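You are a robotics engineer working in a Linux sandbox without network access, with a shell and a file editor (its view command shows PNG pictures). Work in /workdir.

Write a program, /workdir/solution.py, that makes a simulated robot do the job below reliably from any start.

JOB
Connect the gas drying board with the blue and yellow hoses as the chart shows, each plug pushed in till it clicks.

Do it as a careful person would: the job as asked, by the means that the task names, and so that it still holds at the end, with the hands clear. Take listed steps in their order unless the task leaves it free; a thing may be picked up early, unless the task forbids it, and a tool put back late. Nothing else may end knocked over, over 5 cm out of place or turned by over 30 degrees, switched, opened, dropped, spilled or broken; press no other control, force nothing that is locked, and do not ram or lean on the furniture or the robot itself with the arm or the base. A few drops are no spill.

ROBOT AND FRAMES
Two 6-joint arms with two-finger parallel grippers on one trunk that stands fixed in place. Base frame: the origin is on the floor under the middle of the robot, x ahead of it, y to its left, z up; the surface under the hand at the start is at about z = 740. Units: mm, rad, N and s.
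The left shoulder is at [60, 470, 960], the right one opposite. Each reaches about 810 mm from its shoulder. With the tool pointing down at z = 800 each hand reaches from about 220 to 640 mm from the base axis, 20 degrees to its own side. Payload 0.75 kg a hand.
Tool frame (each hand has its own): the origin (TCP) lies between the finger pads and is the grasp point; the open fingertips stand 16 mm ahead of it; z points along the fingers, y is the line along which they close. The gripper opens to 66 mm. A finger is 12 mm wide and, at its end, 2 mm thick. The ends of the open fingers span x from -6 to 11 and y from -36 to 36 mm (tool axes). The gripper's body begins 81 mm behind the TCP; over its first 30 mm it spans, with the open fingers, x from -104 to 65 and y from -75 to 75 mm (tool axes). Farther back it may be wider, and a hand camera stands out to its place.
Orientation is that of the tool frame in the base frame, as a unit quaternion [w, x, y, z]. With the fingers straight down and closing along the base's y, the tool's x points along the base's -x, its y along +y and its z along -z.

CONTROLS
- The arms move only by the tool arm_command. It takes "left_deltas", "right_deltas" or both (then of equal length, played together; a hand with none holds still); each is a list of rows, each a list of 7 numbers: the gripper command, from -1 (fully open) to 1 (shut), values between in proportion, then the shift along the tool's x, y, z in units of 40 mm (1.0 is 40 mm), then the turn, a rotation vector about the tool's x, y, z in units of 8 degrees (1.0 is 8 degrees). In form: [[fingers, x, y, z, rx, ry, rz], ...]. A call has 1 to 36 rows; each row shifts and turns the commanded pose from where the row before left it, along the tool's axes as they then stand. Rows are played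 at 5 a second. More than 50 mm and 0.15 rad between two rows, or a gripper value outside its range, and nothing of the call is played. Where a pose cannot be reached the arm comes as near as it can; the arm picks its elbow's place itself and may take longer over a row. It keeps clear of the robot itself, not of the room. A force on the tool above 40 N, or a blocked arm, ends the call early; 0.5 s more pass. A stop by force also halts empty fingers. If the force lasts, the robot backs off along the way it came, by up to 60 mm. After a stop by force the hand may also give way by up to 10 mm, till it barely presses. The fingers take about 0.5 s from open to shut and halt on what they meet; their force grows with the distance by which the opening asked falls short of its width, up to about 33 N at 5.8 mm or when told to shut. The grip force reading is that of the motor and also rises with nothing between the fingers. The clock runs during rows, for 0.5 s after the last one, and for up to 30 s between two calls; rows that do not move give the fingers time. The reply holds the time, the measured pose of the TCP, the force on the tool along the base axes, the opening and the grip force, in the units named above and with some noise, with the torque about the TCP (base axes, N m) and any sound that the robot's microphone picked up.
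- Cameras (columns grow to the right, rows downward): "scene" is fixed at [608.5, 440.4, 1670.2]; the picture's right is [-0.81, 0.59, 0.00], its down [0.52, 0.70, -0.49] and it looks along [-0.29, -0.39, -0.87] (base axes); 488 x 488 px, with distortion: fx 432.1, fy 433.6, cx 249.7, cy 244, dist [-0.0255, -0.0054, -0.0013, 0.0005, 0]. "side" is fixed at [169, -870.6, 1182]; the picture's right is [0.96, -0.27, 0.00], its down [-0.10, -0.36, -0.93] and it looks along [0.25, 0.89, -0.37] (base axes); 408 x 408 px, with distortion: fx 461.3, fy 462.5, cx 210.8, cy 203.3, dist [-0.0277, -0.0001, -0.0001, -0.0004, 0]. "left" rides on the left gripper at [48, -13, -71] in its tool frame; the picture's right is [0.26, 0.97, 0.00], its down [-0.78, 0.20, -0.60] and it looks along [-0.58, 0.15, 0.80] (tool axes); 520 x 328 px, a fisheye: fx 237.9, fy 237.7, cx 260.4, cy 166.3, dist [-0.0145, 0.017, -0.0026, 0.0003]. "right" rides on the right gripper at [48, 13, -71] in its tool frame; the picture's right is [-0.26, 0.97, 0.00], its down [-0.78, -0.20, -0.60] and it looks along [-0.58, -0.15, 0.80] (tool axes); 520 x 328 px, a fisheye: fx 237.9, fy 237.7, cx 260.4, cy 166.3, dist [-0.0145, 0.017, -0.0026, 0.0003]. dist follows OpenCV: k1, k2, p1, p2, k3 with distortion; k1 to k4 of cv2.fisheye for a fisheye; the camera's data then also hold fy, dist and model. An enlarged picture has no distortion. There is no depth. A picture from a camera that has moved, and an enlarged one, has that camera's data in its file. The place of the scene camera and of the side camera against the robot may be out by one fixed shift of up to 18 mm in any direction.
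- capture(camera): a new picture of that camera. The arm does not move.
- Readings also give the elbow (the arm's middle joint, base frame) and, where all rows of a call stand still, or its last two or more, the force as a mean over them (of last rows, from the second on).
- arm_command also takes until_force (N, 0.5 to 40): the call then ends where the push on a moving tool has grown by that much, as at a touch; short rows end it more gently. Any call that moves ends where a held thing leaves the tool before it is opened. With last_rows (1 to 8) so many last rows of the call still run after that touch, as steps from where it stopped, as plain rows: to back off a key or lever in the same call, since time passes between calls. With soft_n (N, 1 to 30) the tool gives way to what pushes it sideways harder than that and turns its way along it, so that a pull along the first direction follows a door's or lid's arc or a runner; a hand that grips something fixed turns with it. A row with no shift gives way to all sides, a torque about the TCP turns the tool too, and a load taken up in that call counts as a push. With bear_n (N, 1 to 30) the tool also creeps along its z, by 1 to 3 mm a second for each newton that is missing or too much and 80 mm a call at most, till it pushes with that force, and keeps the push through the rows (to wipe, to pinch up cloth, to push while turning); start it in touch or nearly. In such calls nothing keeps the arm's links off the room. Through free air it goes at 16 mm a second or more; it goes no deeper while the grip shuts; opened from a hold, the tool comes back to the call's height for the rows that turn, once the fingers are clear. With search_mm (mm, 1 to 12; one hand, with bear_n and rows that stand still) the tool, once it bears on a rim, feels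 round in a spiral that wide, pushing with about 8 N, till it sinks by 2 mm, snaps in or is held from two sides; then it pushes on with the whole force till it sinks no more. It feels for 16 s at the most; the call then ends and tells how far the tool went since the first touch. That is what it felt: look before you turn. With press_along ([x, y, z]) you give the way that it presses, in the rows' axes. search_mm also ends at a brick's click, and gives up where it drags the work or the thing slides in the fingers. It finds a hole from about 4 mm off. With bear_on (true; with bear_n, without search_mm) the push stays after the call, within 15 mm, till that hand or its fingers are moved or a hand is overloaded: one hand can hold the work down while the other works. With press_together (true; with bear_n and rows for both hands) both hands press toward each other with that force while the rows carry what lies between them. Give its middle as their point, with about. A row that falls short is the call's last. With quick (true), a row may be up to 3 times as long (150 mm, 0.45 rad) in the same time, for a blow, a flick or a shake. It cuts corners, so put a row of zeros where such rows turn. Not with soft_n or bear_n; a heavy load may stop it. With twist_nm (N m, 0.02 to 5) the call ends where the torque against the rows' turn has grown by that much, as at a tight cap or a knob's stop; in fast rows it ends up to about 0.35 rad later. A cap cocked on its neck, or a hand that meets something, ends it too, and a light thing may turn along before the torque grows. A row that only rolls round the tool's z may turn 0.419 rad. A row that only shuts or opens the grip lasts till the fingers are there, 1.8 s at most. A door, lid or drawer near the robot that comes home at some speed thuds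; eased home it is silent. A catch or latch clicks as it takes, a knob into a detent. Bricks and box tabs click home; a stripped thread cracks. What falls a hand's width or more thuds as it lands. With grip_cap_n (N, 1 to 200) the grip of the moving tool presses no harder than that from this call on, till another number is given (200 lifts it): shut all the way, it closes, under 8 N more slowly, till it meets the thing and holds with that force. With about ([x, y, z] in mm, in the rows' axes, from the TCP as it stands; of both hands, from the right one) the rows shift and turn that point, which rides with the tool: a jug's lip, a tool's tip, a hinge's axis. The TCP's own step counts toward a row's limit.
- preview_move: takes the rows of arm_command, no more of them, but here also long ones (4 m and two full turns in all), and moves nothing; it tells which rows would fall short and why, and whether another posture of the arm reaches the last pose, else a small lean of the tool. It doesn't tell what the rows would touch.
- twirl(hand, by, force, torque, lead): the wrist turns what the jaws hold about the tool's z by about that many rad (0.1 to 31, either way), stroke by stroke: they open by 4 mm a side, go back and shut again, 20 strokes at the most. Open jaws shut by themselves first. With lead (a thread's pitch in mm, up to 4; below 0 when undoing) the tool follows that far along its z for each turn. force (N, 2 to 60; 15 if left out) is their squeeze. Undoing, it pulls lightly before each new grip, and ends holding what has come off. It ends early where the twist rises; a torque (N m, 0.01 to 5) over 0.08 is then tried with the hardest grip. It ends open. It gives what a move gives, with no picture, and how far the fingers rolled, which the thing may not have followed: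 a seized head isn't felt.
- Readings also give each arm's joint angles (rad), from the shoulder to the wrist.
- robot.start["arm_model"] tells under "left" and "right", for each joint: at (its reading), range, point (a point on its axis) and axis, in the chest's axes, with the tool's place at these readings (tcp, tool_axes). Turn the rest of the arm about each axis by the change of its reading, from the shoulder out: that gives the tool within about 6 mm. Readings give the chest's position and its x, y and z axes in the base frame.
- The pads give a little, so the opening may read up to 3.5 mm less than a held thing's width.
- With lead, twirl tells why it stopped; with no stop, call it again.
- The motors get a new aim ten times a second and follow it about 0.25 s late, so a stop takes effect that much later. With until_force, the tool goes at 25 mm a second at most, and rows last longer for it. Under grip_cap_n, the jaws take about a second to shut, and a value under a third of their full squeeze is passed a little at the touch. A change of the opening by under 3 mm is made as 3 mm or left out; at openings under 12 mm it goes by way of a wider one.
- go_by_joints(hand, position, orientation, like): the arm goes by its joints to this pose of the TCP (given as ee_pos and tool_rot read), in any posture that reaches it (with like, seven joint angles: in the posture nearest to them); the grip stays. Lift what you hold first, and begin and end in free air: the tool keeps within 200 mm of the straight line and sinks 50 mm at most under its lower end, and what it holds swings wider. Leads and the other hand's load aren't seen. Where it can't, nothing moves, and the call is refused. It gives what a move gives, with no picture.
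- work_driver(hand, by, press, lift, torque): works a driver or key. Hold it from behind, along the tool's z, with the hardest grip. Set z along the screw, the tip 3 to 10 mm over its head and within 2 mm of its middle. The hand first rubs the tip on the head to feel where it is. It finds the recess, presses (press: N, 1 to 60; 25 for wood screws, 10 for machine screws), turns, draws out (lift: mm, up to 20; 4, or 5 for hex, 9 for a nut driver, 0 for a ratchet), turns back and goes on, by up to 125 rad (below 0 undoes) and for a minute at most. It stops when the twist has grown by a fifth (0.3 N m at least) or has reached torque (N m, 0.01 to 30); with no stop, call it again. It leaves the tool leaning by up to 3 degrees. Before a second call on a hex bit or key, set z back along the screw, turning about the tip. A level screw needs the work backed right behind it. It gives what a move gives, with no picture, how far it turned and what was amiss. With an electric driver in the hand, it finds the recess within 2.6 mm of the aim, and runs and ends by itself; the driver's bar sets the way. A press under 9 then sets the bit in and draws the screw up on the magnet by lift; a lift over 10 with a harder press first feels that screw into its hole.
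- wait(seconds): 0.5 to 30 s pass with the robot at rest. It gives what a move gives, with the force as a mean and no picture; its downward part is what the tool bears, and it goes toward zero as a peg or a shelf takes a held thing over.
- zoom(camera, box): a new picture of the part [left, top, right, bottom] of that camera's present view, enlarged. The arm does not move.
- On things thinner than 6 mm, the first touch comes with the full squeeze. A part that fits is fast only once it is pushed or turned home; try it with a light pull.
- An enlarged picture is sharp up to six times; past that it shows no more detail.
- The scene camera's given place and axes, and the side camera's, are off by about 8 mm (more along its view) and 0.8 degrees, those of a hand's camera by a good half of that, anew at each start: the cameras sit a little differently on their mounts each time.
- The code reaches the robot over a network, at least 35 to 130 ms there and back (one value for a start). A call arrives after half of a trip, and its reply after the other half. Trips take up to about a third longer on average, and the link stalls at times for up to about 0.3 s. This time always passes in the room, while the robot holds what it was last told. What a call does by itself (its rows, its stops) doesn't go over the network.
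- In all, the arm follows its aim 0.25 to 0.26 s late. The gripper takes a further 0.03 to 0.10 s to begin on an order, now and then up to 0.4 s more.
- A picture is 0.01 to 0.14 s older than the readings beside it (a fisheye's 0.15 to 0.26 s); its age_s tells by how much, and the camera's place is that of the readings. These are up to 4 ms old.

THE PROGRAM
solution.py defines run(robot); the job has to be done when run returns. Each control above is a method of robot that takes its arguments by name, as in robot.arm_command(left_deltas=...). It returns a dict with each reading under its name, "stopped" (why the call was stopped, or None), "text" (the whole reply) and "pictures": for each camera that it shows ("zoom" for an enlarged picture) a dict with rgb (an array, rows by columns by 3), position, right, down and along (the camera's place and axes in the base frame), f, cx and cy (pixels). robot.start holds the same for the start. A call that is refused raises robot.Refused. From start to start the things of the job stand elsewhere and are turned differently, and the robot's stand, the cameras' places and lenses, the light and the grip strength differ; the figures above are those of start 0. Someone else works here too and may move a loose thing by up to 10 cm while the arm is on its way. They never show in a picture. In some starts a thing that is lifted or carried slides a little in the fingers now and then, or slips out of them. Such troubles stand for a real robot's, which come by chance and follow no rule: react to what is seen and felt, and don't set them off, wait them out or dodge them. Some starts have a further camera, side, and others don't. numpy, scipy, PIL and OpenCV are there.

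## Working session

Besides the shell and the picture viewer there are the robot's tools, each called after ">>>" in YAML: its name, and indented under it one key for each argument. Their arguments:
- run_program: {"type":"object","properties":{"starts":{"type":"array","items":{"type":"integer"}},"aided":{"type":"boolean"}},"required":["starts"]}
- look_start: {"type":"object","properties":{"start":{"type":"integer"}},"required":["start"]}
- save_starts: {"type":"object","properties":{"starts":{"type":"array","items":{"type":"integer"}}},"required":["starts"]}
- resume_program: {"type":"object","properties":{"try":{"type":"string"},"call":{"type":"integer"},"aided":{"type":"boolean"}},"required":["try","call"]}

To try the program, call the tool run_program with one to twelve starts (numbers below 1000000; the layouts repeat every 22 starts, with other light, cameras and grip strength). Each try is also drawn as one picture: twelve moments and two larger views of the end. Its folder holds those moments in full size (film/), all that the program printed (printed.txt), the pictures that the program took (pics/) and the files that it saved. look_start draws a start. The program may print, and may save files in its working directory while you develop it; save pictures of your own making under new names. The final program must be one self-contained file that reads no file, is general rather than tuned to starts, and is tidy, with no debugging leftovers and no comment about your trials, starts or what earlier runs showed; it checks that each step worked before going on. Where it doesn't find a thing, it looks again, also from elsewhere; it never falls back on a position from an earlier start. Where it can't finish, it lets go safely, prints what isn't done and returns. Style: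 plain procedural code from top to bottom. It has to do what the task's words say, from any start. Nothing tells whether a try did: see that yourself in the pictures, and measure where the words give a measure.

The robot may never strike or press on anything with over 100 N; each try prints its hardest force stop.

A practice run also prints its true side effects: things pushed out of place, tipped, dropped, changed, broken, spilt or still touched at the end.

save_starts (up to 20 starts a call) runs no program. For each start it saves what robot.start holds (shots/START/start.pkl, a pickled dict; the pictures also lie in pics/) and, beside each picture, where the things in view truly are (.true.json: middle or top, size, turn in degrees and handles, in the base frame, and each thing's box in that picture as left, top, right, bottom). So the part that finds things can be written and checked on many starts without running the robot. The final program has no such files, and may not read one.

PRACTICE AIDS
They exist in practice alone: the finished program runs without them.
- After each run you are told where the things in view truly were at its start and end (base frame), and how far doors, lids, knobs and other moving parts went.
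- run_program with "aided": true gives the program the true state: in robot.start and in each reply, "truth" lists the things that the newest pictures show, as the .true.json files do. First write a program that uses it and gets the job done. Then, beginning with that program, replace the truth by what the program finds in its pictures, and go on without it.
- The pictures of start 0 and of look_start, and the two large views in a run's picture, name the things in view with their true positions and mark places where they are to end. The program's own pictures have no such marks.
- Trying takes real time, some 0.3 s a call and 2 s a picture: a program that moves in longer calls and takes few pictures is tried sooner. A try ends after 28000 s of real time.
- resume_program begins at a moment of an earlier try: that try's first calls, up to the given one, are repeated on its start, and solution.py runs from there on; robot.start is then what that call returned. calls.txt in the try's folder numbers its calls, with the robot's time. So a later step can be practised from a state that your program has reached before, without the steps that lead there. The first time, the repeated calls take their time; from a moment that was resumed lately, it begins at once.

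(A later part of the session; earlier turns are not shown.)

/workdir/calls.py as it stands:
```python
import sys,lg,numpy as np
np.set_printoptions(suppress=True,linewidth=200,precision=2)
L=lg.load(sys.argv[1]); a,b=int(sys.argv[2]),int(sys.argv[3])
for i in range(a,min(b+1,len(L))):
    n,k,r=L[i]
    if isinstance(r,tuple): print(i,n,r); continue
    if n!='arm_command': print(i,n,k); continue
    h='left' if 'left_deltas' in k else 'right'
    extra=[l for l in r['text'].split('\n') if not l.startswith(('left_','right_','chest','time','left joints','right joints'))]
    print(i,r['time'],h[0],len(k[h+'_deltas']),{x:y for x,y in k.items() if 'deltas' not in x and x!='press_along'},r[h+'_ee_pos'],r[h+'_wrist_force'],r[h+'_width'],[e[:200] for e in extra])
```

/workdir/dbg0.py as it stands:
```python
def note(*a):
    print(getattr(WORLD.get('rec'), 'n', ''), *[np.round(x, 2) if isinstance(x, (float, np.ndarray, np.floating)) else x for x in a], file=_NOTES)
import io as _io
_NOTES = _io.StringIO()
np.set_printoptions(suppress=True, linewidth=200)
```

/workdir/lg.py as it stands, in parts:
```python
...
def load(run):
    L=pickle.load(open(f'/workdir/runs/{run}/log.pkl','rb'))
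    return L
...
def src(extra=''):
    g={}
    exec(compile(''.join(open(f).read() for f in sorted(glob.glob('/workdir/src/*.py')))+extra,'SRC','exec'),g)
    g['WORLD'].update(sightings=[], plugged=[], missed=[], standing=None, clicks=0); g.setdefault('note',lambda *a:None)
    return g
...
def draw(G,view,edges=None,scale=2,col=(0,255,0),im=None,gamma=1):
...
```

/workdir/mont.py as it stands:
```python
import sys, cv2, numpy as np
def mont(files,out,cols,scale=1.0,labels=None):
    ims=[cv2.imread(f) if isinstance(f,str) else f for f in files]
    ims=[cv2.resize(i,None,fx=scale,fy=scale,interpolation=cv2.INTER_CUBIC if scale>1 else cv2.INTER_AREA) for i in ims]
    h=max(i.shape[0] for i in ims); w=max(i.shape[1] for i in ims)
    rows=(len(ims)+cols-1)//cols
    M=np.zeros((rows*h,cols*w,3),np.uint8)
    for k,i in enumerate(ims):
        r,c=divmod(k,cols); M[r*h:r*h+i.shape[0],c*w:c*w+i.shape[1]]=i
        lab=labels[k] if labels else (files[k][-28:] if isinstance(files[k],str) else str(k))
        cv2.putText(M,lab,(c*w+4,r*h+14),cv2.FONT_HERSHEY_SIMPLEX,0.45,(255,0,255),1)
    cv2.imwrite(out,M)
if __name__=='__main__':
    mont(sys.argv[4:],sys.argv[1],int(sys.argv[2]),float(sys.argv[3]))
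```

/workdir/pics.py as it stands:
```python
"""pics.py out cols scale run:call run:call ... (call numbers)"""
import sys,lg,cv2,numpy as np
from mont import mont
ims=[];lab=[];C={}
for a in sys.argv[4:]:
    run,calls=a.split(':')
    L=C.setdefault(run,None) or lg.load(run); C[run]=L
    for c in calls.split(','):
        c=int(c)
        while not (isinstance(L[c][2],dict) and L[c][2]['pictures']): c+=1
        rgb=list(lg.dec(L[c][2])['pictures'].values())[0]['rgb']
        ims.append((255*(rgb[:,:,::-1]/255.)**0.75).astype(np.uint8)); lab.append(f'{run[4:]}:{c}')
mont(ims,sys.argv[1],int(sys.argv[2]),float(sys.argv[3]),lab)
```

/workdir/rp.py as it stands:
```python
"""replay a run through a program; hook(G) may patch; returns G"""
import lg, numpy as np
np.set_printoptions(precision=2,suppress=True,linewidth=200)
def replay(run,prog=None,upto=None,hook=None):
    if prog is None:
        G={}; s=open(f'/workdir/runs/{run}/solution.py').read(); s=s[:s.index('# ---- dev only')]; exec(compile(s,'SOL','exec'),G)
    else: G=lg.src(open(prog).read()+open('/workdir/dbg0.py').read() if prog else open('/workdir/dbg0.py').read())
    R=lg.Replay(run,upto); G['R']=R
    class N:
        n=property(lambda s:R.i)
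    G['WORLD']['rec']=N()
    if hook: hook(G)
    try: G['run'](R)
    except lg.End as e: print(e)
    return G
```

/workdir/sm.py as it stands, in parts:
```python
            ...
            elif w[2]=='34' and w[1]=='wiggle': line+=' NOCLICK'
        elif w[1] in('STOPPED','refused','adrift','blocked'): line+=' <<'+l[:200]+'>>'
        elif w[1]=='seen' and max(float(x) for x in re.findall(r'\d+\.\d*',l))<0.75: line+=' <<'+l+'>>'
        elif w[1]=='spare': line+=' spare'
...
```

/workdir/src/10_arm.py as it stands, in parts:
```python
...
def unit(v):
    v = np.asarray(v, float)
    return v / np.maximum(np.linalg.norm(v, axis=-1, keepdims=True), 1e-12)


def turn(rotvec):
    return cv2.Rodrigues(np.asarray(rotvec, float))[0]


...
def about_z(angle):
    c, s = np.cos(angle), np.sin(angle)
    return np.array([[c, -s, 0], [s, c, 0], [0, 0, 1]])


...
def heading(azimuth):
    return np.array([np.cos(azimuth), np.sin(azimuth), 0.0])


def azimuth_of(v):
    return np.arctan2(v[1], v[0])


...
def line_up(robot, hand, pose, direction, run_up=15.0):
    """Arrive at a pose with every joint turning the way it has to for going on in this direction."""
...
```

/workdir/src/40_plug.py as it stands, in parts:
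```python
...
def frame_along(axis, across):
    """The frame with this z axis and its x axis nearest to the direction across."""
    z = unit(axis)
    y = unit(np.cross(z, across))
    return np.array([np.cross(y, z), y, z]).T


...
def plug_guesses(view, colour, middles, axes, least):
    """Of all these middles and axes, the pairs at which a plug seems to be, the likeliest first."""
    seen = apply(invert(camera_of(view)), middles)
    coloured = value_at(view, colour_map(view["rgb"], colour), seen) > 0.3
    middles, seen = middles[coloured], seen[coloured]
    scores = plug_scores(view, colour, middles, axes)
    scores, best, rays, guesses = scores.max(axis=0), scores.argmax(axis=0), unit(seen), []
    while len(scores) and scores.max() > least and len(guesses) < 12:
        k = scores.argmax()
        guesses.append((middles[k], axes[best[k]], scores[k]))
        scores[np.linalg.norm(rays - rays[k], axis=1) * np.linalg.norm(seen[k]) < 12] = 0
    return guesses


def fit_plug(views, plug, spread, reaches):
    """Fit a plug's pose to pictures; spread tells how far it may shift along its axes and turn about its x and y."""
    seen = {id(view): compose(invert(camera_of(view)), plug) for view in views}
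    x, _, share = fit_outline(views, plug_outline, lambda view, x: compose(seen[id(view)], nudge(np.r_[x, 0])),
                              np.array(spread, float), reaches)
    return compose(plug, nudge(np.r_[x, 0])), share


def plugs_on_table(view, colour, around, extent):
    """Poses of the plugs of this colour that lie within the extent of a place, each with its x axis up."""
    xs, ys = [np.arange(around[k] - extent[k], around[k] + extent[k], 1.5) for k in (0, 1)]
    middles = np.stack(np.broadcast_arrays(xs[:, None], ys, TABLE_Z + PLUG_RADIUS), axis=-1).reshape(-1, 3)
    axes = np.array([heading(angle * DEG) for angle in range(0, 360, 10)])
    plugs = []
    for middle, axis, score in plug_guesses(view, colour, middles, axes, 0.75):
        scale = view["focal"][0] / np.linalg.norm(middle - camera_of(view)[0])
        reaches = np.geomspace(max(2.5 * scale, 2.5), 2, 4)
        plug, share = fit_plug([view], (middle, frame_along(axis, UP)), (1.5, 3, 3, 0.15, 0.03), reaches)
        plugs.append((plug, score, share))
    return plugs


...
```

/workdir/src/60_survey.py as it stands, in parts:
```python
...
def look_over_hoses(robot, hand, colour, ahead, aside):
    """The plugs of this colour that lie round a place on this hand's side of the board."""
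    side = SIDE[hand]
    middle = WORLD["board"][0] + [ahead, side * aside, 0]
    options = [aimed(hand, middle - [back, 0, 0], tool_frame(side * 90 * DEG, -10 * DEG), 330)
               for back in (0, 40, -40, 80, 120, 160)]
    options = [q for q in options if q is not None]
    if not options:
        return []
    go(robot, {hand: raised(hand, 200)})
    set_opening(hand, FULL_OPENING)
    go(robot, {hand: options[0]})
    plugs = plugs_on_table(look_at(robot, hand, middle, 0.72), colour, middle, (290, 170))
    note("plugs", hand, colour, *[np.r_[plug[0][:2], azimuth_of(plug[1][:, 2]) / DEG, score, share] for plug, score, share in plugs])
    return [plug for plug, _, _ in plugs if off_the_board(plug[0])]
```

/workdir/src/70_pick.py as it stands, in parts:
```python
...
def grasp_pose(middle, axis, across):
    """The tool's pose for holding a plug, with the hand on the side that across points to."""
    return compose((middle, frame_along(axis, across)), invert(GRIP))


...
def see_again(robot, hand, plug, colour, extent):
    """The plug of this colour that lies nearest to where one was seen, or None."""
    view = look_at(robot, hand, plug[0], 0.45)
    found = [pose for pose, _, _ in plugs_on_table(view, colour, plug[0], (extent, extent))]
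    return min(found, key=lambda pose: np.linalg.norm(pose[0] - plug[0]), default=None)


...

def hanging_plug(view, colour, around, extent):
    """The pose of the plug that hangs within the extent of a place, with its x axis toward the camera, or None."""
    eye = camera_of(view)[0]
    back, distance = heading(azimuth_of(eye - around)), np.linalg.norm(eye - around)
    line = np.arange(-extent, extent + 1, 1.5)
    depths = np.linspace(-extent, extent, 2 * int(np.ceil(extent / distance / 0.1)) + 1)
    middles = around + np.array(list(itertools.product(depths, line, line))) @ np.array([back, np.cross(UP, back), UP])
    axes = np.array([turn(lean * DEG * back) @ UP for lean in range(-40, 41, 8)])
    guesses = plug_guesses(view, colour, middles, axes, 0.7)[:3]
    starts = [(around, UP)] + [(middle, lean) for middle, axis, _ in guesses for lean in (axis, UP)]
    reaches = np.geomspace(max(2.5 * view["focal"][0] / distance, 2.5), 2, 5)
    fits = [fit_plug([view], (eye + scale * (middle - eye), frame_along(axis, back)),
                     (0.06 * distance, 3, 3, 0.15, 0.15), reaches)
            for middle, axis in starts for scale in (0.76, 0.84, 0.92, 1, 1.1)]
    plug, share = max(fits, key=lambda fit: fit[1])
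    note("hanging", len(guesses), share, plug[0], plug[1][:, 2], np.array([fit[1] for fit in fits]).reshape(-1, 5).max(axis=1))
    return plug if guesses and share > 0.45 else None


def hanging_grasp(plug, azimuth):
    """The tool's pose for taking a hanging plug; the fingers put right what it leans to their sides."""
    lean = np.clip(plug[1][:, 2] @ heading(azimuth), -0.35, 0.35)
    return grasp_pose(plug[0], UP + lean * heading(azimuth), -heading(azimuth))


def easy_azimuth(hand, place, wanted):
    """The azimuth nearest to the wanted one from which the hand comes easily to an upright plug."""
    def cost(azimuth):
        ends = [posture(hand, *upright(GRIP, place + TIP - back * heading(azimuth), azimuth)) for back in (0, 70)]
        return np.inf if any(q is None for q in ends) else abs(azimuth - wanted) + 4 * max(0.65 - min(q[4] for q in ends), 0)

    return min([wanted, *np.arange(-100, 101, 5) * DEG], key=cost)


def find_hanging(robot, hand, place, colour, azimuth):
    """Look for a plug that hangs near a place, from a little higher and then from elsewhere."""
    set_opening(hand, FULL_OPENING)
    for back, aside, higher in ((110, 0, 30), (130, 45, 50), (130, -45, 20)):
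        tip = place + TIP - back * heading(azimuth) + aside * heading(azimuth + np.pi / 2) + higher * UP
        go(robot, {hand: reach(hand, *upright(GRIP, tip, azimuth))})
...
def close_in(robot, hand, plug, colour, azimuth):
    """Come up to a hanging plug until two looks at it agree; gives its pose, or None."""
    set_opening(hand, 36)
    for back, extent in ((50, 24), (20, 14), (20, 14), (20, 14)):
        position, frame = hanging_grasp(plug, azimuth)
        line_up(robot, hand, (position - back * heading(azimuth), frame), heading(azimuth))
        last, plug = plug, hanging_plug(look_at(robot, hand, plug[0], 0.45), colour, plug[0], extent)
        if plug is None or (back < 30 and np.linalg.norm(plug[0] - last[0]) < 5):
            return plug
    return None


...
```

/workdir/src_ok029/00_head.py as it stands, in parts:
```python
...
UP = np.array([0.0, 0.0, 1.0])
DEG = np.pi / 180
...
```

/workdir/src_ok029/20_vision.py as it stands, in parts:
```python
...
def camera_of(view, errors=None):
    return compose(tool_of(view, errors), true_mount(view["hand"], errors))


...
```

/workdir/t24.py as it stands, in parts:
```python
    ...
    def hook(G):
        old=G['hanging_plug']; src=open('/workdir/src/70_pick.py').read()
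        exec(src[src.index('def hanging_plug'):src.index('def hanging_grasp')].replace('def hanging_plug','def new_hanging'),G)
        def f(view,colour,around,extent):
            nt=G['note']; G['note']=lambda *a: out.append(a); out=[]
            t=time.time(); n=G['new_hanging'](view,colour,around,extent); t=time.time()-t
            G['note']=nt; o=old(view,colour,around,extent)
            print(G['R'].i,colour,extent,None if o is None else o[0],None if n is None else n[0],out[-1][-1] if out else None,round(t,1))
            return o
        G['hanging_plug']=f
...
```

```bash
cd /workdir && python - <<'EOF'
s=open('sm.py').read()
s=s.replace("line+=' <<'+l[:200]+'>>'\n        elif w[1]=='seen'","line+=' <<'+w[0]+w[1][:5]+(re.findall(r'at \\d+ N|short|left the tool|blocked',l)+[''])[0]+'>>'\n        elif w[1] in('DROP','pinch'): line+=f' {w[1]}@{w[0]}{w[2][0]}'\n        elif w[1]=='out': line+=' out'+w[-1].strip('[]')\n        elif w[1]=='seen'")
open('sm.py','w').write(s)
EOF
python sm.py 032_start9 | cut -c1-900; python sm.py 032_start15 | cut -c1-1000; python sm.py 032_start13 | cut -c1-900 | head -14
```

```text
## 032_start9 Not done: the blue hose from SIEVE OUT to FILTER IN.
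Not done: the blue hose from FILTER OUT to OUTLET OVEN.

30 SILICA OUT SIEVE IN:  |30 slid@44(-2.29,2.94,-0.01) |44l |58lr DROP@59r |62l |74lr click18w |92l slid@95(-2.14,2.67,-0.01) slid@97(-2.1,2.7,-0.01) click18w |109
110 CARBON OUT OUTLET CELL:  |110 |124r |136lr click18w |152r DROP@153r |156 out8.41 |171r <<172STOPPat 40 N>> <<181blockblocked>> |181r <<182STOPPat 40 N>> |193lr click18w |211r click22 |230
231 AIR B CARBON IN:  |231 |244l |258lr DROP@259l |262r closed25.0 |274r |282r closed24.8 |296r closed25.3 |312r slid@330(-6.69,-0.07,0.44) |330lr slid@333(-6.46,-0.11,0.44) slid@335(-6.63,-0.2,0.44) click18w |347r click18w |364
365 METER OUT SILICA IN:  |365 |378l |391lr click22 |415l DROP@416l |419 out14.17 |431l slid@442(-7.43,-3.5,0.34) |442lr slid@445(-7.17,-3.55,0.35) slid@448(-6.62,-3.46,0.36) click18w |459l click22w |478
479 AIR A METER IN:  |479 |492l DROP@493l |496 |510 slid@523(-0.19,1.32,0.2) |523l |537lr click18w |555l slid@558(-0.55,1.06,0.19) slid@562(-0.61,1.04,0.19) click18w |575
576 SIEVE OUT FILTER IN:  |576 |589r |602lr |624lr click18w |640r DROP@641r |644 out10.91 |657r |666r |672r |680r |688r |694r |702r |710r |720r |728r |738r |748r |754r |762r |768r |776r |784r |790r
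801 FILTER OUT OUTLET OVEN:  |801 slid@818(-0.47,-2.7,-0.16) |818r |826r |834r |842r |850r |858r |866r |874r |882r |890r |898r |906r |914r |922r |930r |938r |946r |954r |962r |970r |978r |986r |994r
1021 SIEVE OUT FILTER IN:  |1021 |1035r |1043r |1051r |1059r |1067r |1075r |1083r |1091r |1099r |1107r |1115r |1123r |1131r |1139r |1147r |1155r |1163r |1171r |1179r |1187r |1195r |1203r |1211r
1224 FILTER OUT OUTLET OVEN:  |1224 |1240r |1248r |1256r |1264r |1274r |1286r |1292r |1302r |1308r |1316r |1324r |1330r |1338r |1346r |1356r |1362r |1368r |1378r |1384r |1392r closed0.0 |1405r |1411r |1417r
## 032_start15 Not done: the blue hose from SIEVE OUT to FILTER IN.
Not done: the blue hose from FILTER OUT to OUTLET OVEN.

30 SILICA OUT SIEVE IN:  |30 |43l slid@55(-5.38,-0.42,-0.01) |55lr DROP@56r |59l |72lr click22w |92l click18w |108
109 CARBON OUT OUTLET CELL:  |109 slid@125(-5.48,0.45,-0.0) |125r |137lr click22w |156r DROP@157r |160 slid@167(-6.28,-0.02,-0.03) out43.79 |174r slid@188(3.74,-3.49,-0.24) |188lr slid@191(3.57,-3.44,-0.24) slid@195(3.46,-3.33,-0.24) click18w |206r slid@209(-6.35,-0.16,-0.06) click18w |224
225 AIR B CARBON IN:  |225 slid@239(-2.35,2.82,-0.0) |239l slid@251(-6.47,-1.17,-0.01) |251lr DROP@252l |255r slid@267(-1.99,2.01,0.2) |267lr slid@270(-2.87,1.41,0.34) slid@272(-2.12,1.48,0.35) <<288STOPPat 42 N>> click31w |292r slid@295(-5.81,-0.95,0.01) click22w |311
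312 METER OUT SILICA IN:  |312 slid@325(-2.13,3.45,0.0) |325l slid@338(-5.87,0.78,-0.01) |338lr click22 |363l DROP@364l |367 out11.67 |380r |391r |399r |405r |411r |419r |427r |435r |443r |449r |459r |467r |477r |487r |495r |503r |511r |519r |527r
540 AIR A METER IN:  |540 slid@555(-3.92,2.82,0.01) |555l DROP@556l |559 |571 slid@585(-0.01,3.08,0.16) |585l slid@598(-6.11,0.04,-0.01) |598lr click22w |619l slid@622(-0.97,2.92,0.08) slid@626(-0.69,2.89,0.08) |629l slid@632(-0.68,2.88,0.09) slid@635(-0.58,2.87,0.09) click22w |649
650 SIEVE OUT FILTER IN:  |650 slid@662(-5.64,1.09,-0.01) |662r |675lr click18w |692r DROP@693r |696 out12.12 |708r |717r |725r |733r |743r |751r |759r |769r |777r |787r |797r |805r |813r |823r |831r |839r |849r |857r |865r <<876STOPPshort>> <<879STOPPat 40 N>>
880 FILTER OUT OUTLET OVEN:  |880 <<881adrif>> slid@897(-0.88,1.37,-0.13) |897r |904r |912r |920r |928r |936r |944r |954r |962r |970r |978r |986r |994r |1000r |1008r |1016r |1024r |1036r |1044r |1052r |1060r |1068r |1076r <<1089STOPPshort>> <<1090refus>>
1105 METER OUT SILICA IN:  |1105 |1123r |1137lr click18w |1156r click18w |1173
1174 SIEVE OUT FILTER IN:  |1174 |1183 |1193 |1203 |1237 <<1270STOPPat 40 N>> |1271 <<1304STOPPat 40 N>> |1305
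1350 FILTER OUT OUTLET OVEN:  |1350 |1383 <<1416STOPPat 40 N>> |1417 <<1450STOPPat 40 N>> |1451 <<1484STOPPat 40 N>> |1485 <<1518STOPPat 40 N>> |1519 <<1524adrif>> <<1553STOPPat 40 N>> |1554 <<1587STOPPat 40 N>> |1588 |1622 <<1655STOPPat 40 N>> |1656 <<1689STOPPat 40 N>> |1690 |1724 <<1757STOPPat 40 N>> |1758 <<1763adrif>> |1793 <<1826STOPPat 40 N>> |1827 <<1860STOPPat 40 N>> |1861 <<1894STOPPat 40 N>> |1895 <<1928STOPPat 40 N>> |1929 <<1958adrif>> <<1963STOPPat 40 N>> |1964 <<1997STOPPat 40 N>> |1998 <<2031STOPPat 40 N>> |2032 <<2065STOPPat 40 N>> |2066 <<2099STOPPat 40 N>> |2100 <<2105adrif>> <<2134STOPPat 40 N>> |2135 <<2168STOPPat 40 N>>
## 032_start13 w hose from CARBON OUT to OUTLET CELL.
Not done: the yellow hose from AIR B to CARBON IN.
Not done: the blue hose from METER OUT to SILICA IN.
Not done: the blue hose from AIR A to METER IN.
Not done: the blue hose from SIEVE OUT to FILTER IN.
Not done: the blue hose from FILTER OUT to OUTLET OVEN.

30 SILICA OUT SIEVE IN:  |30 |45l |58lr DROP@59r |62l |75lr click22w |93l click18w |116
117 CARBON OUT OUTLET CELL:  |117 |130r |142lr click22 |160r DROP@161r |164 out20.03 |177l slid@188(-5.77,-4.96,0.23) |188lr slid@191(-5.55,-4.95,0.24) slid@193(-5.51,-4.95,0.24) click22w |209l click18w |227
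228 AIR B CARBON IN:  |228 |244l |257lr DROP@258l |261r <<262STOPPblocked>> <<263STOPPat 40 N>> |269r |277r |285r slid@299(6.17,-5.54,-0.23) |299lr slid@302(2.21,-5.6,-0.33) slid@306(2.67,-5.78,-0.38) slid@314(6.54,-5.19,-0.55) |314lr slid@317(6.2,-5.22,-0.53) slid@320(5.96,-5.33,-0.53) click18w |331r spare slid@334(-1.03,-0.52,-0.16) slid@339(-1.07,-0.58,-0.16) |350 out1.48 |362l click18w |382
383 METER OUT SILICA IN:  |383 |397l |410lr click18w |426r spare DROP@427r |430 out15.03 |445l slid@456(-1.39,-1.32,0.13) |456lr slid@460(-0.25,0.99,-0.14) click18w |475r spare slid@478(-1.09,-1.38,0.14) slid@481(-1.04,-1.41,0.14) |490 out2.15 |501l click18w |518
519 AIR A METER IN:  |519 |536l DROP@537l |540 |552 slid@567(-0.48,1.11,0.14) |567l |580lr click22w |598r spare |605r spare |628 out |639l click22 |659
660 SIEVE OUT FILTER IN:  |660 |673r |685lr click22w |705r DROP@706r |709 out9.63 |722l <<723STOPPat 40 N>> <<724STOPPat 40 N>> <<726STOPPat 40 N>> |729l <<730STOPPshort>> <<732STOPPat 40 N>> <<733STOPPat 58 N>> <<735STOPPat 40 N>> |738l <<739STOPPshort>> <<741STOPPat 40 N>> <<742STOPPat 40 N>> <<746STOPPat 40 N>> |747l <<748STOPPshort>> <<749refus>> <<750STOPPshort>> <<751refus>> <<752STOPPat 51 N>> <<754STOPPat 42 N>> <<756STOPPat 50 N>> |757l <<758STOPPshort>> <<760STOPPat 40 N>> |766l <<767STOPPat 40 N>> <<768STOPPat 42 N>> <<771STOPPshort>> <<774STOPPshort>> |776l <<777STOPPshort>> <<779STOPPat 40 N>> <<780STOPPat 40 N>> <<782STOPPshort>> <<785STOPPshort>> |787l <<788STOPPshort>> <<789refus>> <<790STOPPat 40 N>> <<791STOPPshort>> <<794STOPPshort>> <<797STOPPshort>> |799l <<800STOPPat 40 N>> <<801STOPPat 40 N>> <<802STOPPshort>> <<805STOPPshort>> <<808STOPPshort>> |810l <<811STOPPat 
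925 FILTER OUT OUTLET OVEN:  |925 |939r |951lr noboard@954 <<955blockblocked>> noboard@956 <<957STOPPat 40 N>> <<957blockblocked>> |957lr noboard@960 <<961blockblocked>> noboard@962 <<963STOPPat 40 N>> <<963blockblocked>> |963lr noboard@966 <<967blockblocked>> noboard@968 <<969STOPPat 40 N>> <<969blockblocked>> |969lr noboard@972 <<973blockblocked>> noboard@974 <<975STOPPat 41 N>> <<975blockblocked>> |975lr noboard@978 <<979blockblocked>> noboard@980 <<981STOPPat 42 N>> <<981blockblocked>> |981lr noboard@984 <<985blockblocked>> noboard@986 <<987STOPPat 40 N>> <<987blockblocked>> |987lr noboard@990 <<991blockblocked>> noboard@992 <<993STOPPat 40 N>> <<993blockblocked>> |993lr noboard@996 <<997blockblocked>> noboard@998 <<999STOPPat 40 N>> <<999blockblocked>> |999lr noboard@1002 <<1003blockblocked>> noboard@1004 <<1005STOPPat 40 N>> <<1005blockblocked>> |1005lr noboard@1008 <<1009blockbloc
```

```bash
cd /workdir && grep hanging runs/032_start9/notes.txt | awk '$1>=657 && $1<=690' | cut -c1-150; python pics.py v/a.png 4 0.8 032_start9:641,660,662,664,668,670,821,823 032_start15:364,383,385,387,711,713,715,900
```

```text
660 hanging 0 0.19 [363.57 -10.58 987.5 ] [0.11 0.02 0.99] [0.19]
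662 hanging 2 0.51 [350.51 -80.98 988.8 ] [-0.08  0.06  1.  ] [0.3  0.51 0.51 0.28 0.28]
664 hanging 1 0.49 [383.7  -88.28 995.92] [-0.09 -0.5   0.86] [0.22 0.49 0.23]
666 hanging 1 0.25 [378.77 -88.35 984.7 ] [-0.11 -0.48  0.87] [0.22 0.25 0.18]
670 hanging 2 0.47 [366.36 -37.89 989.34] [0.23 0.39 0.89] [0.27 0.47 0.25 0.33 0.26]
672 hanging 1 0.38 [388.81 -46.64 987.24] [0.33 0.22 0.92] [0.24 0.38 0.2 ]
676 hanging 1 0.41 [382.43 -64.63 992.33] [0.03 0.1  0.99] [0.25 0.41 0.4 ]
678 hanging 1 0.49 [365.02 -55.72 990.64] [0.16 0.31 0.94] [0.26 0.49 0.3 ]
680 hanging 2 0.34 [364.45 -52.25 993.14] [-0.06 -0.16  0.98] [0.25 0.34 0.3  0.22 0.22]
684 hanging 1 0.31 [386.98 -83.61 990.45] [-0.05 -0.18  0.98] [0.23 0.31 0.3 ]
686 hanging 1 0.5 [356.73 -64.24 991.5 ] [-0.04  0.12  0.99] [0.28 0.5  0.5 ]
688 hanging 2 0.34 [360.31 -61.14 995.28] [ 0.25 -0.47  0.84] [0.16 0.34 0.26 0.2  0.19]
```

View /workdir/v/a.png

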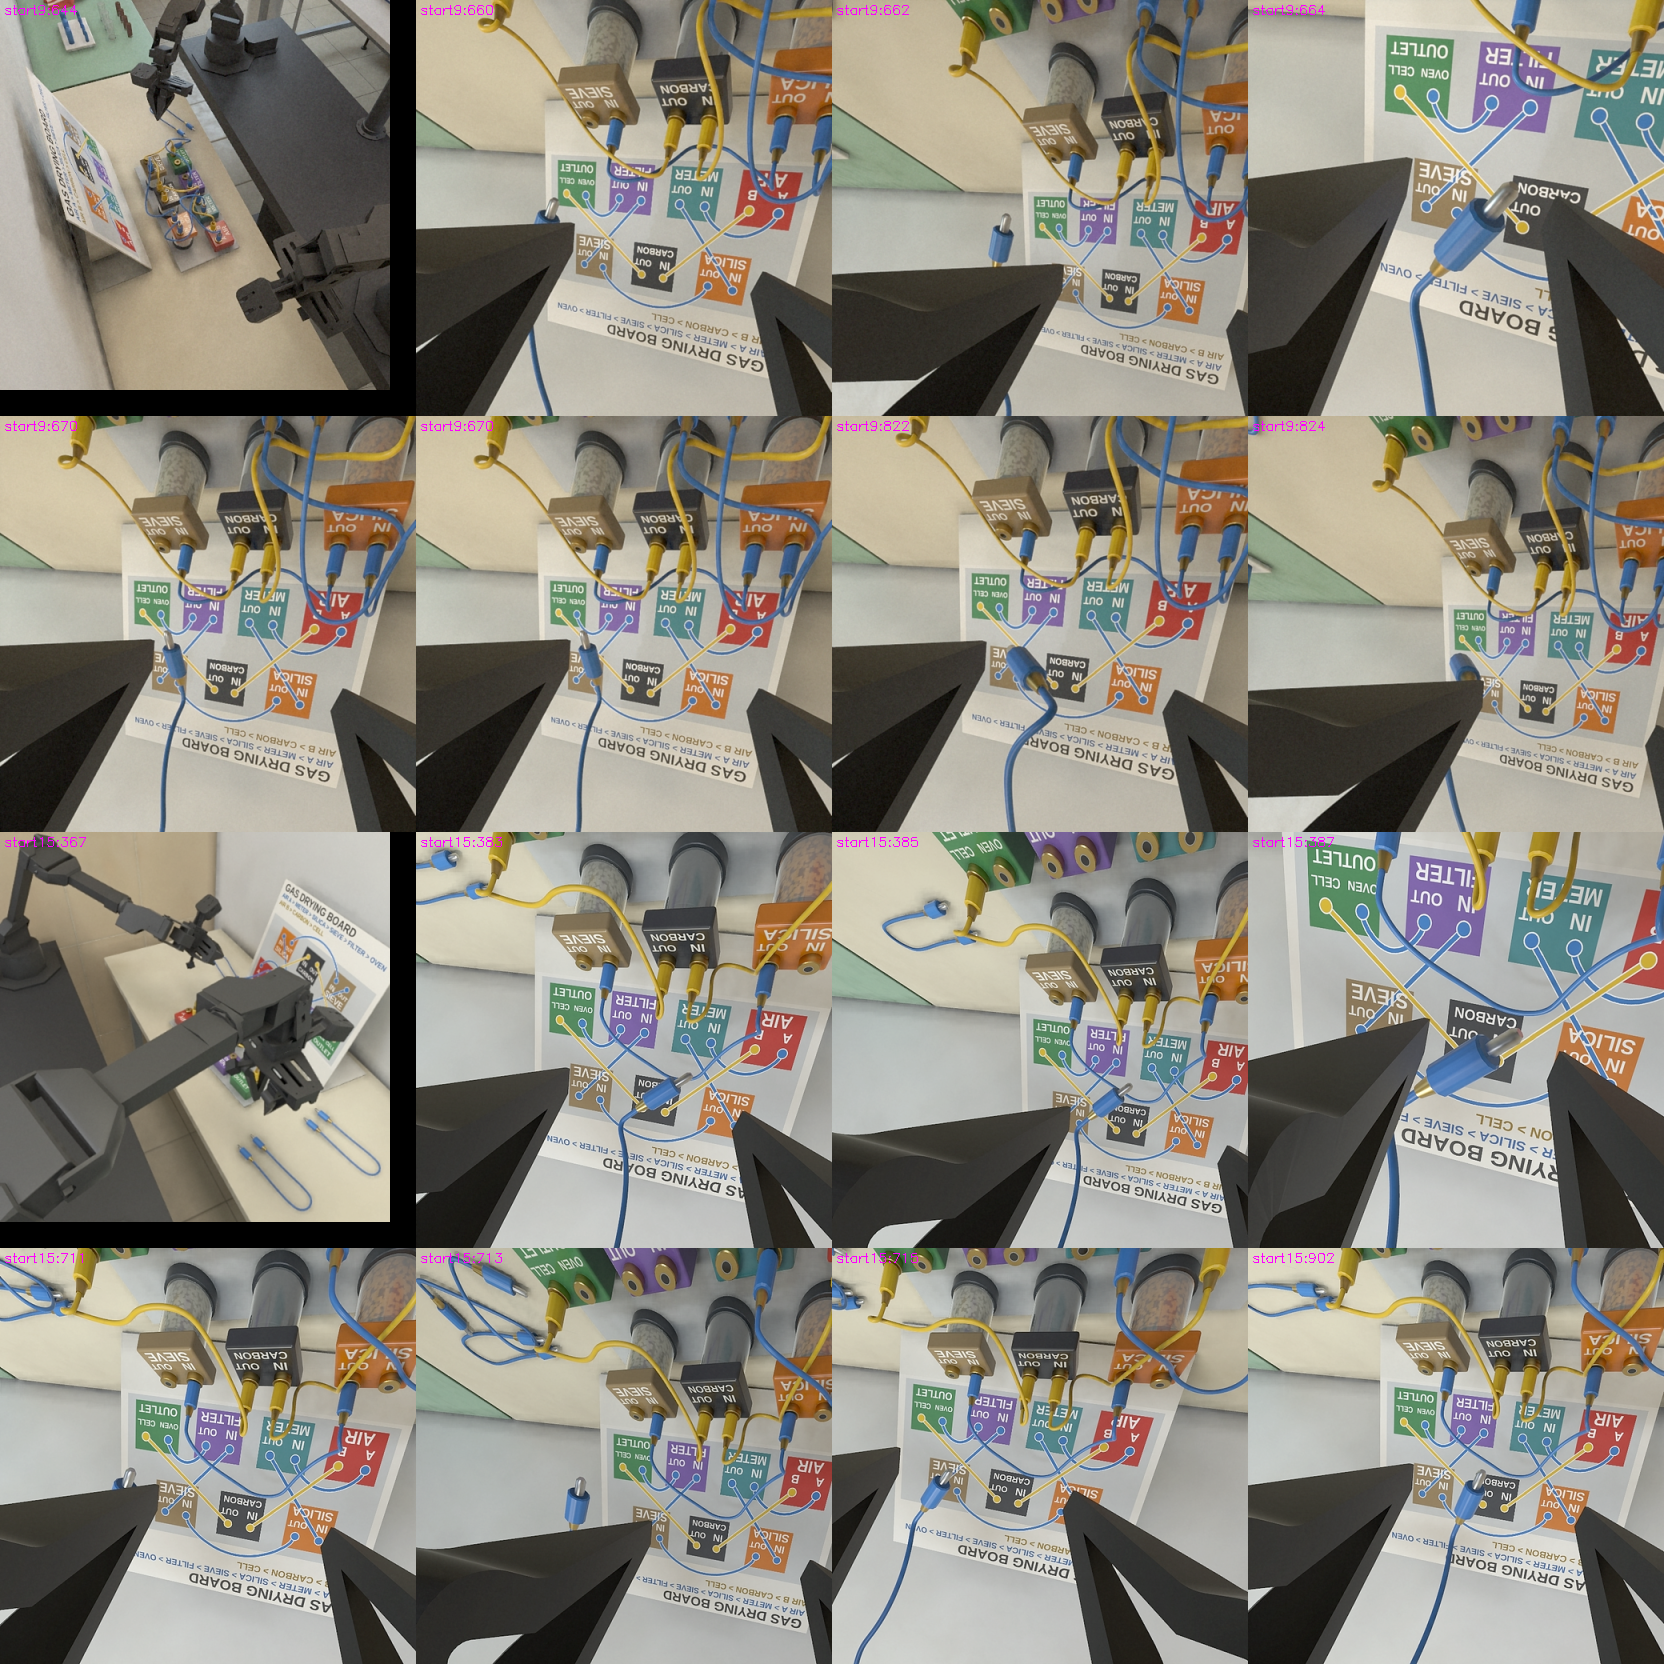

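```bash
cd /workdir && cat > t41.py <<'EOF'
import rp,sys,numpy as np,pickle,lg
from multiprocessing import Pool
def one(run):
    out=[]
    def hook(G):
        hp=G['hanging_plug']
        def f(view,colour,around,extent):
            r=hp(view,colour,around,extent)
            out.append(dict(run=run,i=G['R'].i,view={k:v for k,v in view.items() if k not in('slopes','level')}|{'rgb':view['rgb'].astype(np.uint8)},cam=G['camera_of'](view),colour=colour,around=around,extent=extent,old=r)); return r
        G['hanging_plug']=f
    try: rp.replay(run,hook=hook,upto=1100)
    except Exception as e: print(run,repr(e))
    pickle.dump(out,open(f'v/hang_{run}.pkl','wb')); return len(out)
if __name__=='__main__':
    with Pool(4) as p: print(p.map(one,sys.argv[1:]))
EOF
nproc; time python t41.py 032_start9 032_start15 032_start13 029_start48 029_start55 029_start60 2>&1 | tail -5
```

```text
2
end of log
end of log
end of log
[195, 224, 99, 21, 21, 21]
real	4m8.098s
user	7m38.301s
sys	0m10.474s
```

```bash
cd /workdir && python - <<'EOF'
f='src/70_pick.py'
s=open(f).read()
a=s.index('def hanging_plug'); b=s.index('def easy_azimuth')
s=s[:a]+'''def hanging_plug(view, colour, around, extent):
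    """The pose of the plug that hangs within the extent of a place, with its x axis toward the camera, or None."""
    eye = camera_of(view)[0]
    back, distance = heading(azimuth_of(eye - around)), np.linalg.norm(eye - around)
    line, aside = np.arange(-extent, extent + 1, 1.5), np.cross(UP, back)
    depths = np.linspace(-extent, extent, 2 * int(np.ceil(extent / distance / 0.1)) + 1)
    middles = around + np.array(list(itertools.product(depths, line, line))) @ np.array([back, aside, UP])
    axes = np.array([turn(lean * DEG * back) @ UP for lean in range(-64, 65, 8)])
    guesses = plug_guesses(view, colour, middles, axes, 0.7)[:3]
    if not guesses:
        return None
    starts = [(around, UP)] + [(middle, lean) for middle, axis in guesses for lean in (axis, UP)]
    reaches = np.geomspace(max(2.5 * view["focal"][0] / distance, 2.5), 2, 5)

    def best_fit(starts, scales):
        return max((fit_plug([view], (eye + scale * (middle - eye), frame_along(axis, back)),
                             (0.06 * distance, 3, 3, 0.15, 0.15), reaches)
                    for middle, axis in starts for scale in scales), key=lambda fit: fit[1])

    plug, share = best_fit(starts, (0.76, 0.84, 0.92, 1, 1.1))
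    first = share
    if share < 0.65:
        starts = [(plug[0], plug[1][:, 2]), *guesses[:2]]
        starts = [(middle, turn(lean * unit(np.cross(axis, middle - eye))) @ axis)
                  for middle, axis in starts for lean in (-0.6, -0.3, 0, 0.3, 0.6)]
        plug, share = best_fit(starts, (0.85, 1, 1.15))
        plug, share = best_fit([(plug[0], plug[1][:, 2])], (0.95, 1, 1.05))
    note("hanging", len(guesses), first, share, plug[0], plug[1][:, 2])
    return plug if share > 0.45 else None


def hanging_grasp(plug, azimuth):
    """The tool's pose for taking a hanging plug; the fingers put right some of what it leans to their sides."""
    ahead, aside, _ = about_z(-azimuth) @ plug[1][:, 2]
    lean = [np.clip(1.1 * ahead, -0.7, 0.35), 1.4 * (aside - np.clip(aside, -0.35, 0.35)), 1]
    return grasp_pose(plug[0], about_z(azimuth) @ lean, -heading(azimuth))


'''+s[b:]
s=s.replace('''        line_up(robot, hand, (position - back * heading(azimuth), frame), heading(azimuth))
        last''','''        if not line_up(robot, hand, (position - back * heading(azimuth), frame), heading(azimuth)):
            break
        last''')
open(f,'w').write(s)
def sub(f,a,b):
    s=open(f).read(); assert s.count(a)==1,(f,a,s.count(a)); open(f,'w').write(s.replace(a,b))
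sub('src/40_plug.py','guesses.append((middles[k], axes[best[k]], scores[k]))','guesses.append((middles[k], axes[best[k]]))')
sub('src/40_plug.py','for middle, axis, score in plug_guesses','for middle, axis in plug_guesses')
sub('src/40_plug.py','''        plug, share = fit_plug([view], (middle, frame_along(axis, UP)), (1.5, 3, 3, 0.15, 0.03), reaches)
        plugs.append((plug, score, share))
''','''        plugs.append(fit_plug([view], (middle, frame_along(axis, UP)), (1.5, 3, 3, 0.15, 0.03), reaches)[0])
''')
sub('src/60_survey.py','''*[np.r_[plug[0][:2], azimuth_of(plug[1][:, 2]) / DEG, score, share] for plug, score, share in plugs])
    return [plug for plug, _, _ in plugs if''','''*[np.r_[plug[0][:2], azimuth_of(plug[1][:, 2]) / DEG] for plug in plugs])
    return [plug for plug in plugs if''')
sub('src/70_pick.py','found = [pose for pose, _, _ in plugs_on_table(view, colour, plug[0], (extent, extent))]','found = plugs_on_table(view, colour, plug[0], (extent, extent))')
EOF
cat > t42.py <<'EOF'
import lg,pickle,glob,numpy as np,time,cv2,sys
from mont import mont
np.set_printoptions(suppress=True,precision=2,linewidth=220)
G=lg.src(); N=[]; G['note']=lambda *a:N.append(a); G['camera_of']=lambda v,e=None:v['cam']; ims=[];lab=[]
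def full(d):
    v=dict(d['view']); rgb=v['rgb']=v['rgb'].astype(np.float32); sm=cv2.GaussianBlur(rgb,(0,0),0.8)
    v['slopes']=[cv2.Sobel(sm,cv2.CV_32F,dx,1-dx,ksize=3)/8 for dx in(1,0)]; v['level']=cv2.GaussianBlur(rgb,(0,0),2)+24; v['cam']=d['cam']; return v
sel={'032_start9':[(657,700),(818,845)],'032_start15':[(380,412),(708,735),(897,915)]}
for run,rs in sel.items():
    for d in pickle.load(open(f'v/hang_{run}.pkl','rb')):
        if not any(a<=d['i']<=b for a,b in rs): continue
        v=full(d); N.clear(); t=time.time(); p=G['hanging_plug'](v,d['colour'],d['around'],d['extent'])
        print(run[4:],d['i'],d['extent'],d['old'] is not None,*[np.round(x,2) for x in (N[0][1:] if N else [])],round(time.time()-t,1))
        if p is not None or N:
            pp=p or (N[0][4],G['frame_along'](N[0][5],[1,0,0]))
            pc=G['compose'](G['invert'](v['cam']),pp); im=lg.draw(G,v,G['moved'](G['plug_outline'](0,G['invert'](pc)[0]),pc)[::3],1,(0,0,255) if p is None else (0,255,0))
            c=np.clip(G['project'](v,pc[0]).astype(int),100,np.array(im.shape[1::-1])-100); ims.append(im[c[1]-100:c[1]+100,c[0]-100:c[0]+100]); lab.append(f"{d['i']} {N[0][3]:.2f}")
mont(ims,'v/a.png',9,0.9,lab)
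EOF
python t42.py
```

```text
start9 660 75 False 0.2
start9 662 75 True 2 0.51 0.77 [343.14 -72.63 991.67] [ 0.48 -0.57  0.67] 0.9
start9 664 24 True 1 0.49 0.87 [343.81 -74.26 991.77] [ 0.47 -0.55  0.68] 0.6
start9 666 14 False 1 0.25 0.66 [344.98 -74.96 992.54] [ 0.47 -0.55  0.69] 0.7
start9 670 75 True 2 0.47 0.7 [364.11 -36.91 988.86] [ 0.79 -0.04  0.61] 1.1
start9 672 24 False 1 0.38 0.84 [365.61 -39.35 989.  ] [ 0.77 -0.02  0.63] 0.6
start9 676 75 False 1 0.41 0.58 [395.35 -73.68 987.51] [ 0.54 -0.22  0.81] 0.7
start9 678 75 True 1 0.49 0.57 [362.01 -52.76 991.78] [ 0.72 -0.27  0.64] 0.7
start9 680 24 False 2 0.34 0.84 [357.12 -50.04 993.42] [ 0.73 -0.29  0.63] 0.9
start9 684 75 False 1 0.31 0.55 [352.88 -60.58 996.23] [ 0.55 -0.49  0.67] 0.7
start9 686 75 True 1 0.5 0.7 [348.66 -56.33 994.46] [ 0.59 -0.52  0.62] 0.6
start9 688 24 False 2 0.34 0.85 [347.44 -57.08 995.46] [ 0.59 -0.51  0.63] 0.8
start9 692 75 True 1 0.5 0.75 [363.96 -44.71 988.66] [ 0.78 -0.01  0.62] 0.8
start9 694 24 False 1 0.4 0.84 [361.93 -42.47 989.2 ] [ 0.78 -0.01  0.62] 0.5
start9 698 75 False 1 0.38 0.52 [375.03 -58.99 989.95] [ 0.57 -0.26  0.77] 0.7
start9 700 75 True 1 0.48 0.51 [ 419.11 -109.97  973.74] [0.46 0.11 0.88] 0.7
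start9 822 75 False 2 0.32 0.45 [ 315.22   -4.55 1012.43] [-0.29  0.78  0.56] 1.0
start9 824 75 False 1 0.27 0.31 [ 330.81   15.42 1007.11] [-0.33  0.16  0.93] 0.6
start9 826 75 False 2 0.36 0.6 [ 311.08   -1.32 1013.47] [-0.48  0.73  0.49] 1.0
start9 830 75 False 2 0.37 0.67 [ 315.66    3.72 1016.23] [-0.24  0.85  0.47] 1.0
start9 832 75 False 2 0.3 0.37 [385.28 -67.93 992.74] [0.18 0.8  0.58] 0.9
start9 834 75 False 3 0.48 0.61 [ 318.33    3.14 1014.89] [-0.21  0.85  0.48] 1.0
start9 838 75 False 0.3
start9 840 75 False 0.2
start9 842 75 False 2 0.41 0.42 [470.32 -65.28 987.53] [0.21 0.58 0.79] 0.9
start15 383 75 False 3 0.42 0.7 [473.36  11.15 986.1 ] [ 0.37 -0.74  0.56] 1.1
start15 385 75 True 3 0.55 0.77 [471.06  13.77 985.52] [ 0.38 -0.75  0.54] 1.1
start15 387 24 True 1 0.81 0.81 [475.38  11.02 985.  ] [ 0.28 -0.75  0.6 ] 0.2
start15 389 14 True 1 0.37 0.79 [507.    -3.44 984.79] [ 0.2  -0.8   0.56] 0.5
start15 391 14 False 0.0
start15 395 75 False 2 0.42 0.75 [446.53  16.6  982.65] [ 0.68 -0.46  0.58] 1.0
start15 397 75 True 2 0.53 0.81 [447.02  17.42 982.19] [ 0.67 -0.47  0.58] 1.0
start15 399 24 False 1 0.36 0.84 [449.9   15.32 982.04] [ 0.65 -0.47  0.6 ] 0.5
start15 403 75 True 2 0.49 0.72 [460.15  10.99 980.18] [ 0.48 -0.65  0.59] 1.0
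start15 405 24 False 1 0.43 0.83 [459.8   12.48 980.16] [ 0.49 -0.65  0.59] 0.5
start15 409 75 True 2 0.52 0.75 [465.87   2.53 991.3 ] [ 0.35 -0.77  0.54] 1.0
start15 411 24 False 2 0.45 0.76 [468.51   3.25 991.52] [ 0.26 -0.77  0.58] 0.8
start15 711 75 False 1 0.32 0.31 [492.92 -55.22 892.89] [ 0.06 -0.04  1.  ] 0.7
start15 713 75 False 2 0.38 0.85 [438.9  -63.68 996.65] [ 0.56 -0.52  0.65] 0.9
start15 715 75 True 2 0.48 0.79 [442.46 -65.1  997.21] [ 0.54 -0.53  0.66] 1.0
start15 717 24 False 1 0.34 0.69 [437.64 -63.06 998.46] [ 0.6  -0.51  0.61] 0.6
start15 721 75 False 1 0.36 0.63 [554.88 -87.77 860.5 ] [ 0.05 -0.02  1.  ] 0.8
start15 723 75 True 2 0.55 0.69 [468.29 -61.18 991.45] [ 0.79 -0.08  0.61] 0.9
start15 725 24 False 1 0.33 0.85 [463.95 -56.63 995.13] [ 0.77 -0.04  0.64] 0.5
start15 729 75 False 1 0.33 0.63 [548.92 -84.53 864.25] [ 0.03 -0.    1.  ] 0.7
start15 731 75 True 3 0.47 0.76 [449.37 -57.4  993.88] [ 0.73 -0.31  0.61] 1.0
start15 733 24 False 1 0.35 0.81 [452.41 -61.16 995.77] [ 0.72 -0.29  0.63] 0.5
start15 902 75 True 1 0.47 0.82 [ 439.1     3.87 1004.64] [ 0.65 -0.41  0.64] 0.8
start15 904 24 False 2 0.41 0.69 [ 438.9     3.66 1005.31] [ 0.7  -0.4   0.59] 0.8
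start15 908 75 False 1 0.4 0.81 [ 443.72    2.36 1004.54] [ 0.63 -0.4   0.66] 0.8
start15 910 75 False 1 0.4 0.7 [ 440.89    3.36 1004.56] [ 0.64 -0.42  0.65] 0.8
start15 912 75 False 2 0.42 0.8 [ 440.41    2.68 1004.4 ] [ 0.65 -0.4   0.65] 1.0
```

```bash
cd /workdir && python calls.py 032_start13 720 727 | cut -c1-200; python calls.py 032_start15 872 883 | cut -c1-230; python calls.py 032_start15 1086 1094 | cut -c1-230; python pics.py v/a.png 3 1.1 032_start13:707,712,725 032_start15:879,1104,1349
```

```text
720 1320.5 l 4 {} [421.3, 98.0, 814.8] [-0.4, -0.2, -18.2] 12.6 ['stops so far: 2, the hardest at 40 N']
721 1324.1 l 15 {} [432.4, 98.9, 836.4] [-2.3, 5.8, -0.2] 12.6 ['heard: pop', 'stops so far: 2, the hardest at 40 N']
722 1325.5 l 4 {} [432.6, 100.7, 835.8] [0.2, 0.5, -2.0] 12.6 ['stops so far: 2, the hardest at 40 N']
723 1328.5 l 28 {} [443.4, 109.6, 952.8] [3.0, -4.4, -3.1] 12.6 ['stops so far: 3, the hardest at 40 N', 'stopped in row 13 (left hand): the force on the tool passed its limit at 40 N (the readings ar
724 1332.7 r 21 {} [384.8, 6.3, 792.1] [3.5, 9.7, -4.2] 65.9 ['stops so far: 4, the hardest at 40 N', 'stopped in row 19 (right hand): the force on the tool passed its limit at 40 N (the readings are 
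725 zoom {'camera': 'right', 'box': [196, 0, 458, 175]}
726 1334.1 r 5 {} [375.4, 35.7, 781.6] [3.8, 11.5, -9.1] 65.9 ['stops so far: 5, the hardest at 40 N', 'stopped in row 4 (right hand): the force on the tool passed its limit at 40 N (the readings are 
727 zoom {'camera': 'right', 'box': [162, 0, 423, 191]}
872 1678.8 l 5 {} [326.3, -20.5, 1013.1] [-2.4, 12.4, -0.7] 66.0 ['stops so far: 1, the hardest at 42 N']
873 zoom {'camera': 'left', 'box': [159, 7, 421, 268]}
874 1681.9 l 10 {} [407.1, -60.7, 1016.0] [-8.3, 17.7, -4.0] 36.0 ['stops so far: 1, the hardest at 42 N']
875 zoom {'camera': 'left', 'box': [136, 48, 351, 263]}
876 1684.2 r 36 {} [436.8, -27.8, 1167.3] [6.0, 9.1, 14.8] 12.5 ['right hand out of reach, approached as far as the arm can: row 6 (row 6: the arm would meet the other arm; short by 7.0 mm and 0.0 rad)', 'stops so far: 1, the hard
877 go_by_joints {'hand': 'right', 'position': [436.81338979724154, -27.778159520349206, 1167.227284707933], 'orientation': [0.47142190112226257, -0.18523342715758997, 0.8552899930393528, 0.10921994512207679], 'like': [1.026768893
878 1686.6 r 4 {} [437.4, -27.1, 1164.2] [0.2, 0.6, 5.8] 27.4 ['heard: thud', 'stops so far: 1, the hardest at 42 N']
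879 1689.0 r 17 {} [372.7, -95.6, 1139.9] [-5.3, -7.5, -4.6] 31.2 ['heard: thud, thud', 'stops so far: 2, the hardest at 42 N', 'stopped in row 9 (right hand): the force on the tool passed its limit at 40 N (the readings are from 
880 capture {'camera': 'scene'}
881 1694.3 l 23 {} [391.1, 334.9, 1087.2] [0.6, -1.0, -6.7] 36.0 ['stops so far: 2, the hardest at 42 N']
882 go_by_joints {'hand': 'left', 'position': [347.85301592793803, 381.78828656057584, 1048.6239512223851], 'orientation': [0.015427652029485647, 0.007968227229970348, 0.9997678198506178, 0.01275936122269477], 'like': [0.319761089
883 1696.7 r 3 {} [373.2, -92.9, 1142.2] [-4.5, -9.8, -7.0] 27.1 ['stops so far: 2, the hardest at 42 N']
1086 zoom {'camera': 'left', 'box': [148, 42, 362, 256]}
1087 2079.9 l 8 {} [485.9, -11.5, 1016.6] [-13.3, 18.8, -5.8] 36.0 ['stops so far: 2, the hardest at 42 N']
1088 zoom {'camera': 'left', 'box': [145, 47, 359, 262]}
1089 2082.1 r 36 {} [437.4, -15.5, 1158.3] [9.5, 15.0, 4.8] 12.2 ['right hand out of reach, approached as far as the arm can: row 7 (row 7: the arm would meet the other arm; short by 15.0 mm and 0.0 rad)', 'stops so far: 2, the ha
1090 go_by_joints ('refused', 'it found no way there; nothing moved')
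1091 2083.9 r 4 {} [438.4, -17.4, 1159.4] [7.7, 12.8, 4.4] 27.4 ['the left wrist leant on something, up to 4 N', 'stops so far: 2, the hardest at 42 N']
1092 2088.1 r 18 {} [348.0, -379.6, 1052.4] [6.3, 2.2, 2.4] 27.4 ['stops so far: 2, the hardest at 42 N']
1093 capture {'camera': 'scene'}
1094 2090.4 l 8 {} [347.3, 64.3, 978.7] [5.3, -12.9, -0.5] 66.0 ['stops so far: 2, the hardest at 42 N']
```

```bash
cd /workdir && cat > t43.py <<'EOF'
import re,glob,numpy as np
for f in sorted(glob.glob('runs/02[5679]*/notes.txt')):
    seen={}; out=[]; T=open(f).read().split('\n')
    for l in T:
        w=l.split()
        if len(w)>3 and w[1]=='plugs':
            P=np.array([[float(x) for x in m.split()][:2] for m in re.findall(r'\[([^\]]*)\]',l)]).reshape(-1,2); k=(w[2],w[3])
            if k in seen and len(P) and len(seen[k]):
                d=np.linalg.norm(P[:,None]-seen[k],axis=2).min(1)
                if d.max()>12: out.append(f'{w[0]}{w[2][0]}:{np.sort(d)[-2:].round()}')
            seen[k]=P
    nb=sum(l.endswith('False') and ' socket ' in l for l in T)
    print(f[5:-10],'noboard',nb,' '.join(out))
EOF
python t43.py; python t35.py 2>/dev/null | head -0; head -20 t35.py
```

```text
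025_start12 noboard 0 
025_start7 noboard 0 
026_start1 noboard 0 
026_start17 noboard 0 
026_start19 noboard 2 
026_start2 noboard 0 
026_start20 noboard 1 
026_start7 noboard 0 
027_start44 noboard 0 
027_start47 noboard 0 
027_start52 noboard 0 
027_start53 noboard 0 
027_start57 noboard 0 
027_start59 noboard 1 
029_start48 noboard 0 
029_start49 noboard 0 
029_start50 noboard 0 
029_start54 noboard 0 
029_start55 noboard 0 
029_start58 noboard 1 
029_start60 noboard 0 
029_start62 noboard 0 
029_start65 noboard 0 
import re,glob,sys,numpy as np
np.set_printoptions(suppress=True,precision=1,linewidth=220)
for run in sorted(sum([glob.glob('runs/'+a+'*') for a in sys.argv[1:]],[])):
    last={};out=[]
    for l in open(run+'/notes.txt'):
        w=l.split()
        if len(w)<2: continue
        if w[1]=='closed': last.pop(w[2],None)
        elif w[1] in('bear','sunk'): last.pop(cur,None)
        elif w[1]=='held':
            cur=w[2]; v=np.array([float(x) for x in re.findall(r'-?\d+\.?\d*',l.split(w[2],1)[1])])[2:]; v[3:]*=57.3
            if cur in last and (np.abs(v-last[cur])[:3].max()>1.2 or abs(v-last[cur])[4]>3): out.append(f'{w[0]}{cur[0]}{(v-last[cur])[[0,2,4]]}')
            last[cur]=v
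    if out: print(run[5:],*out)
```

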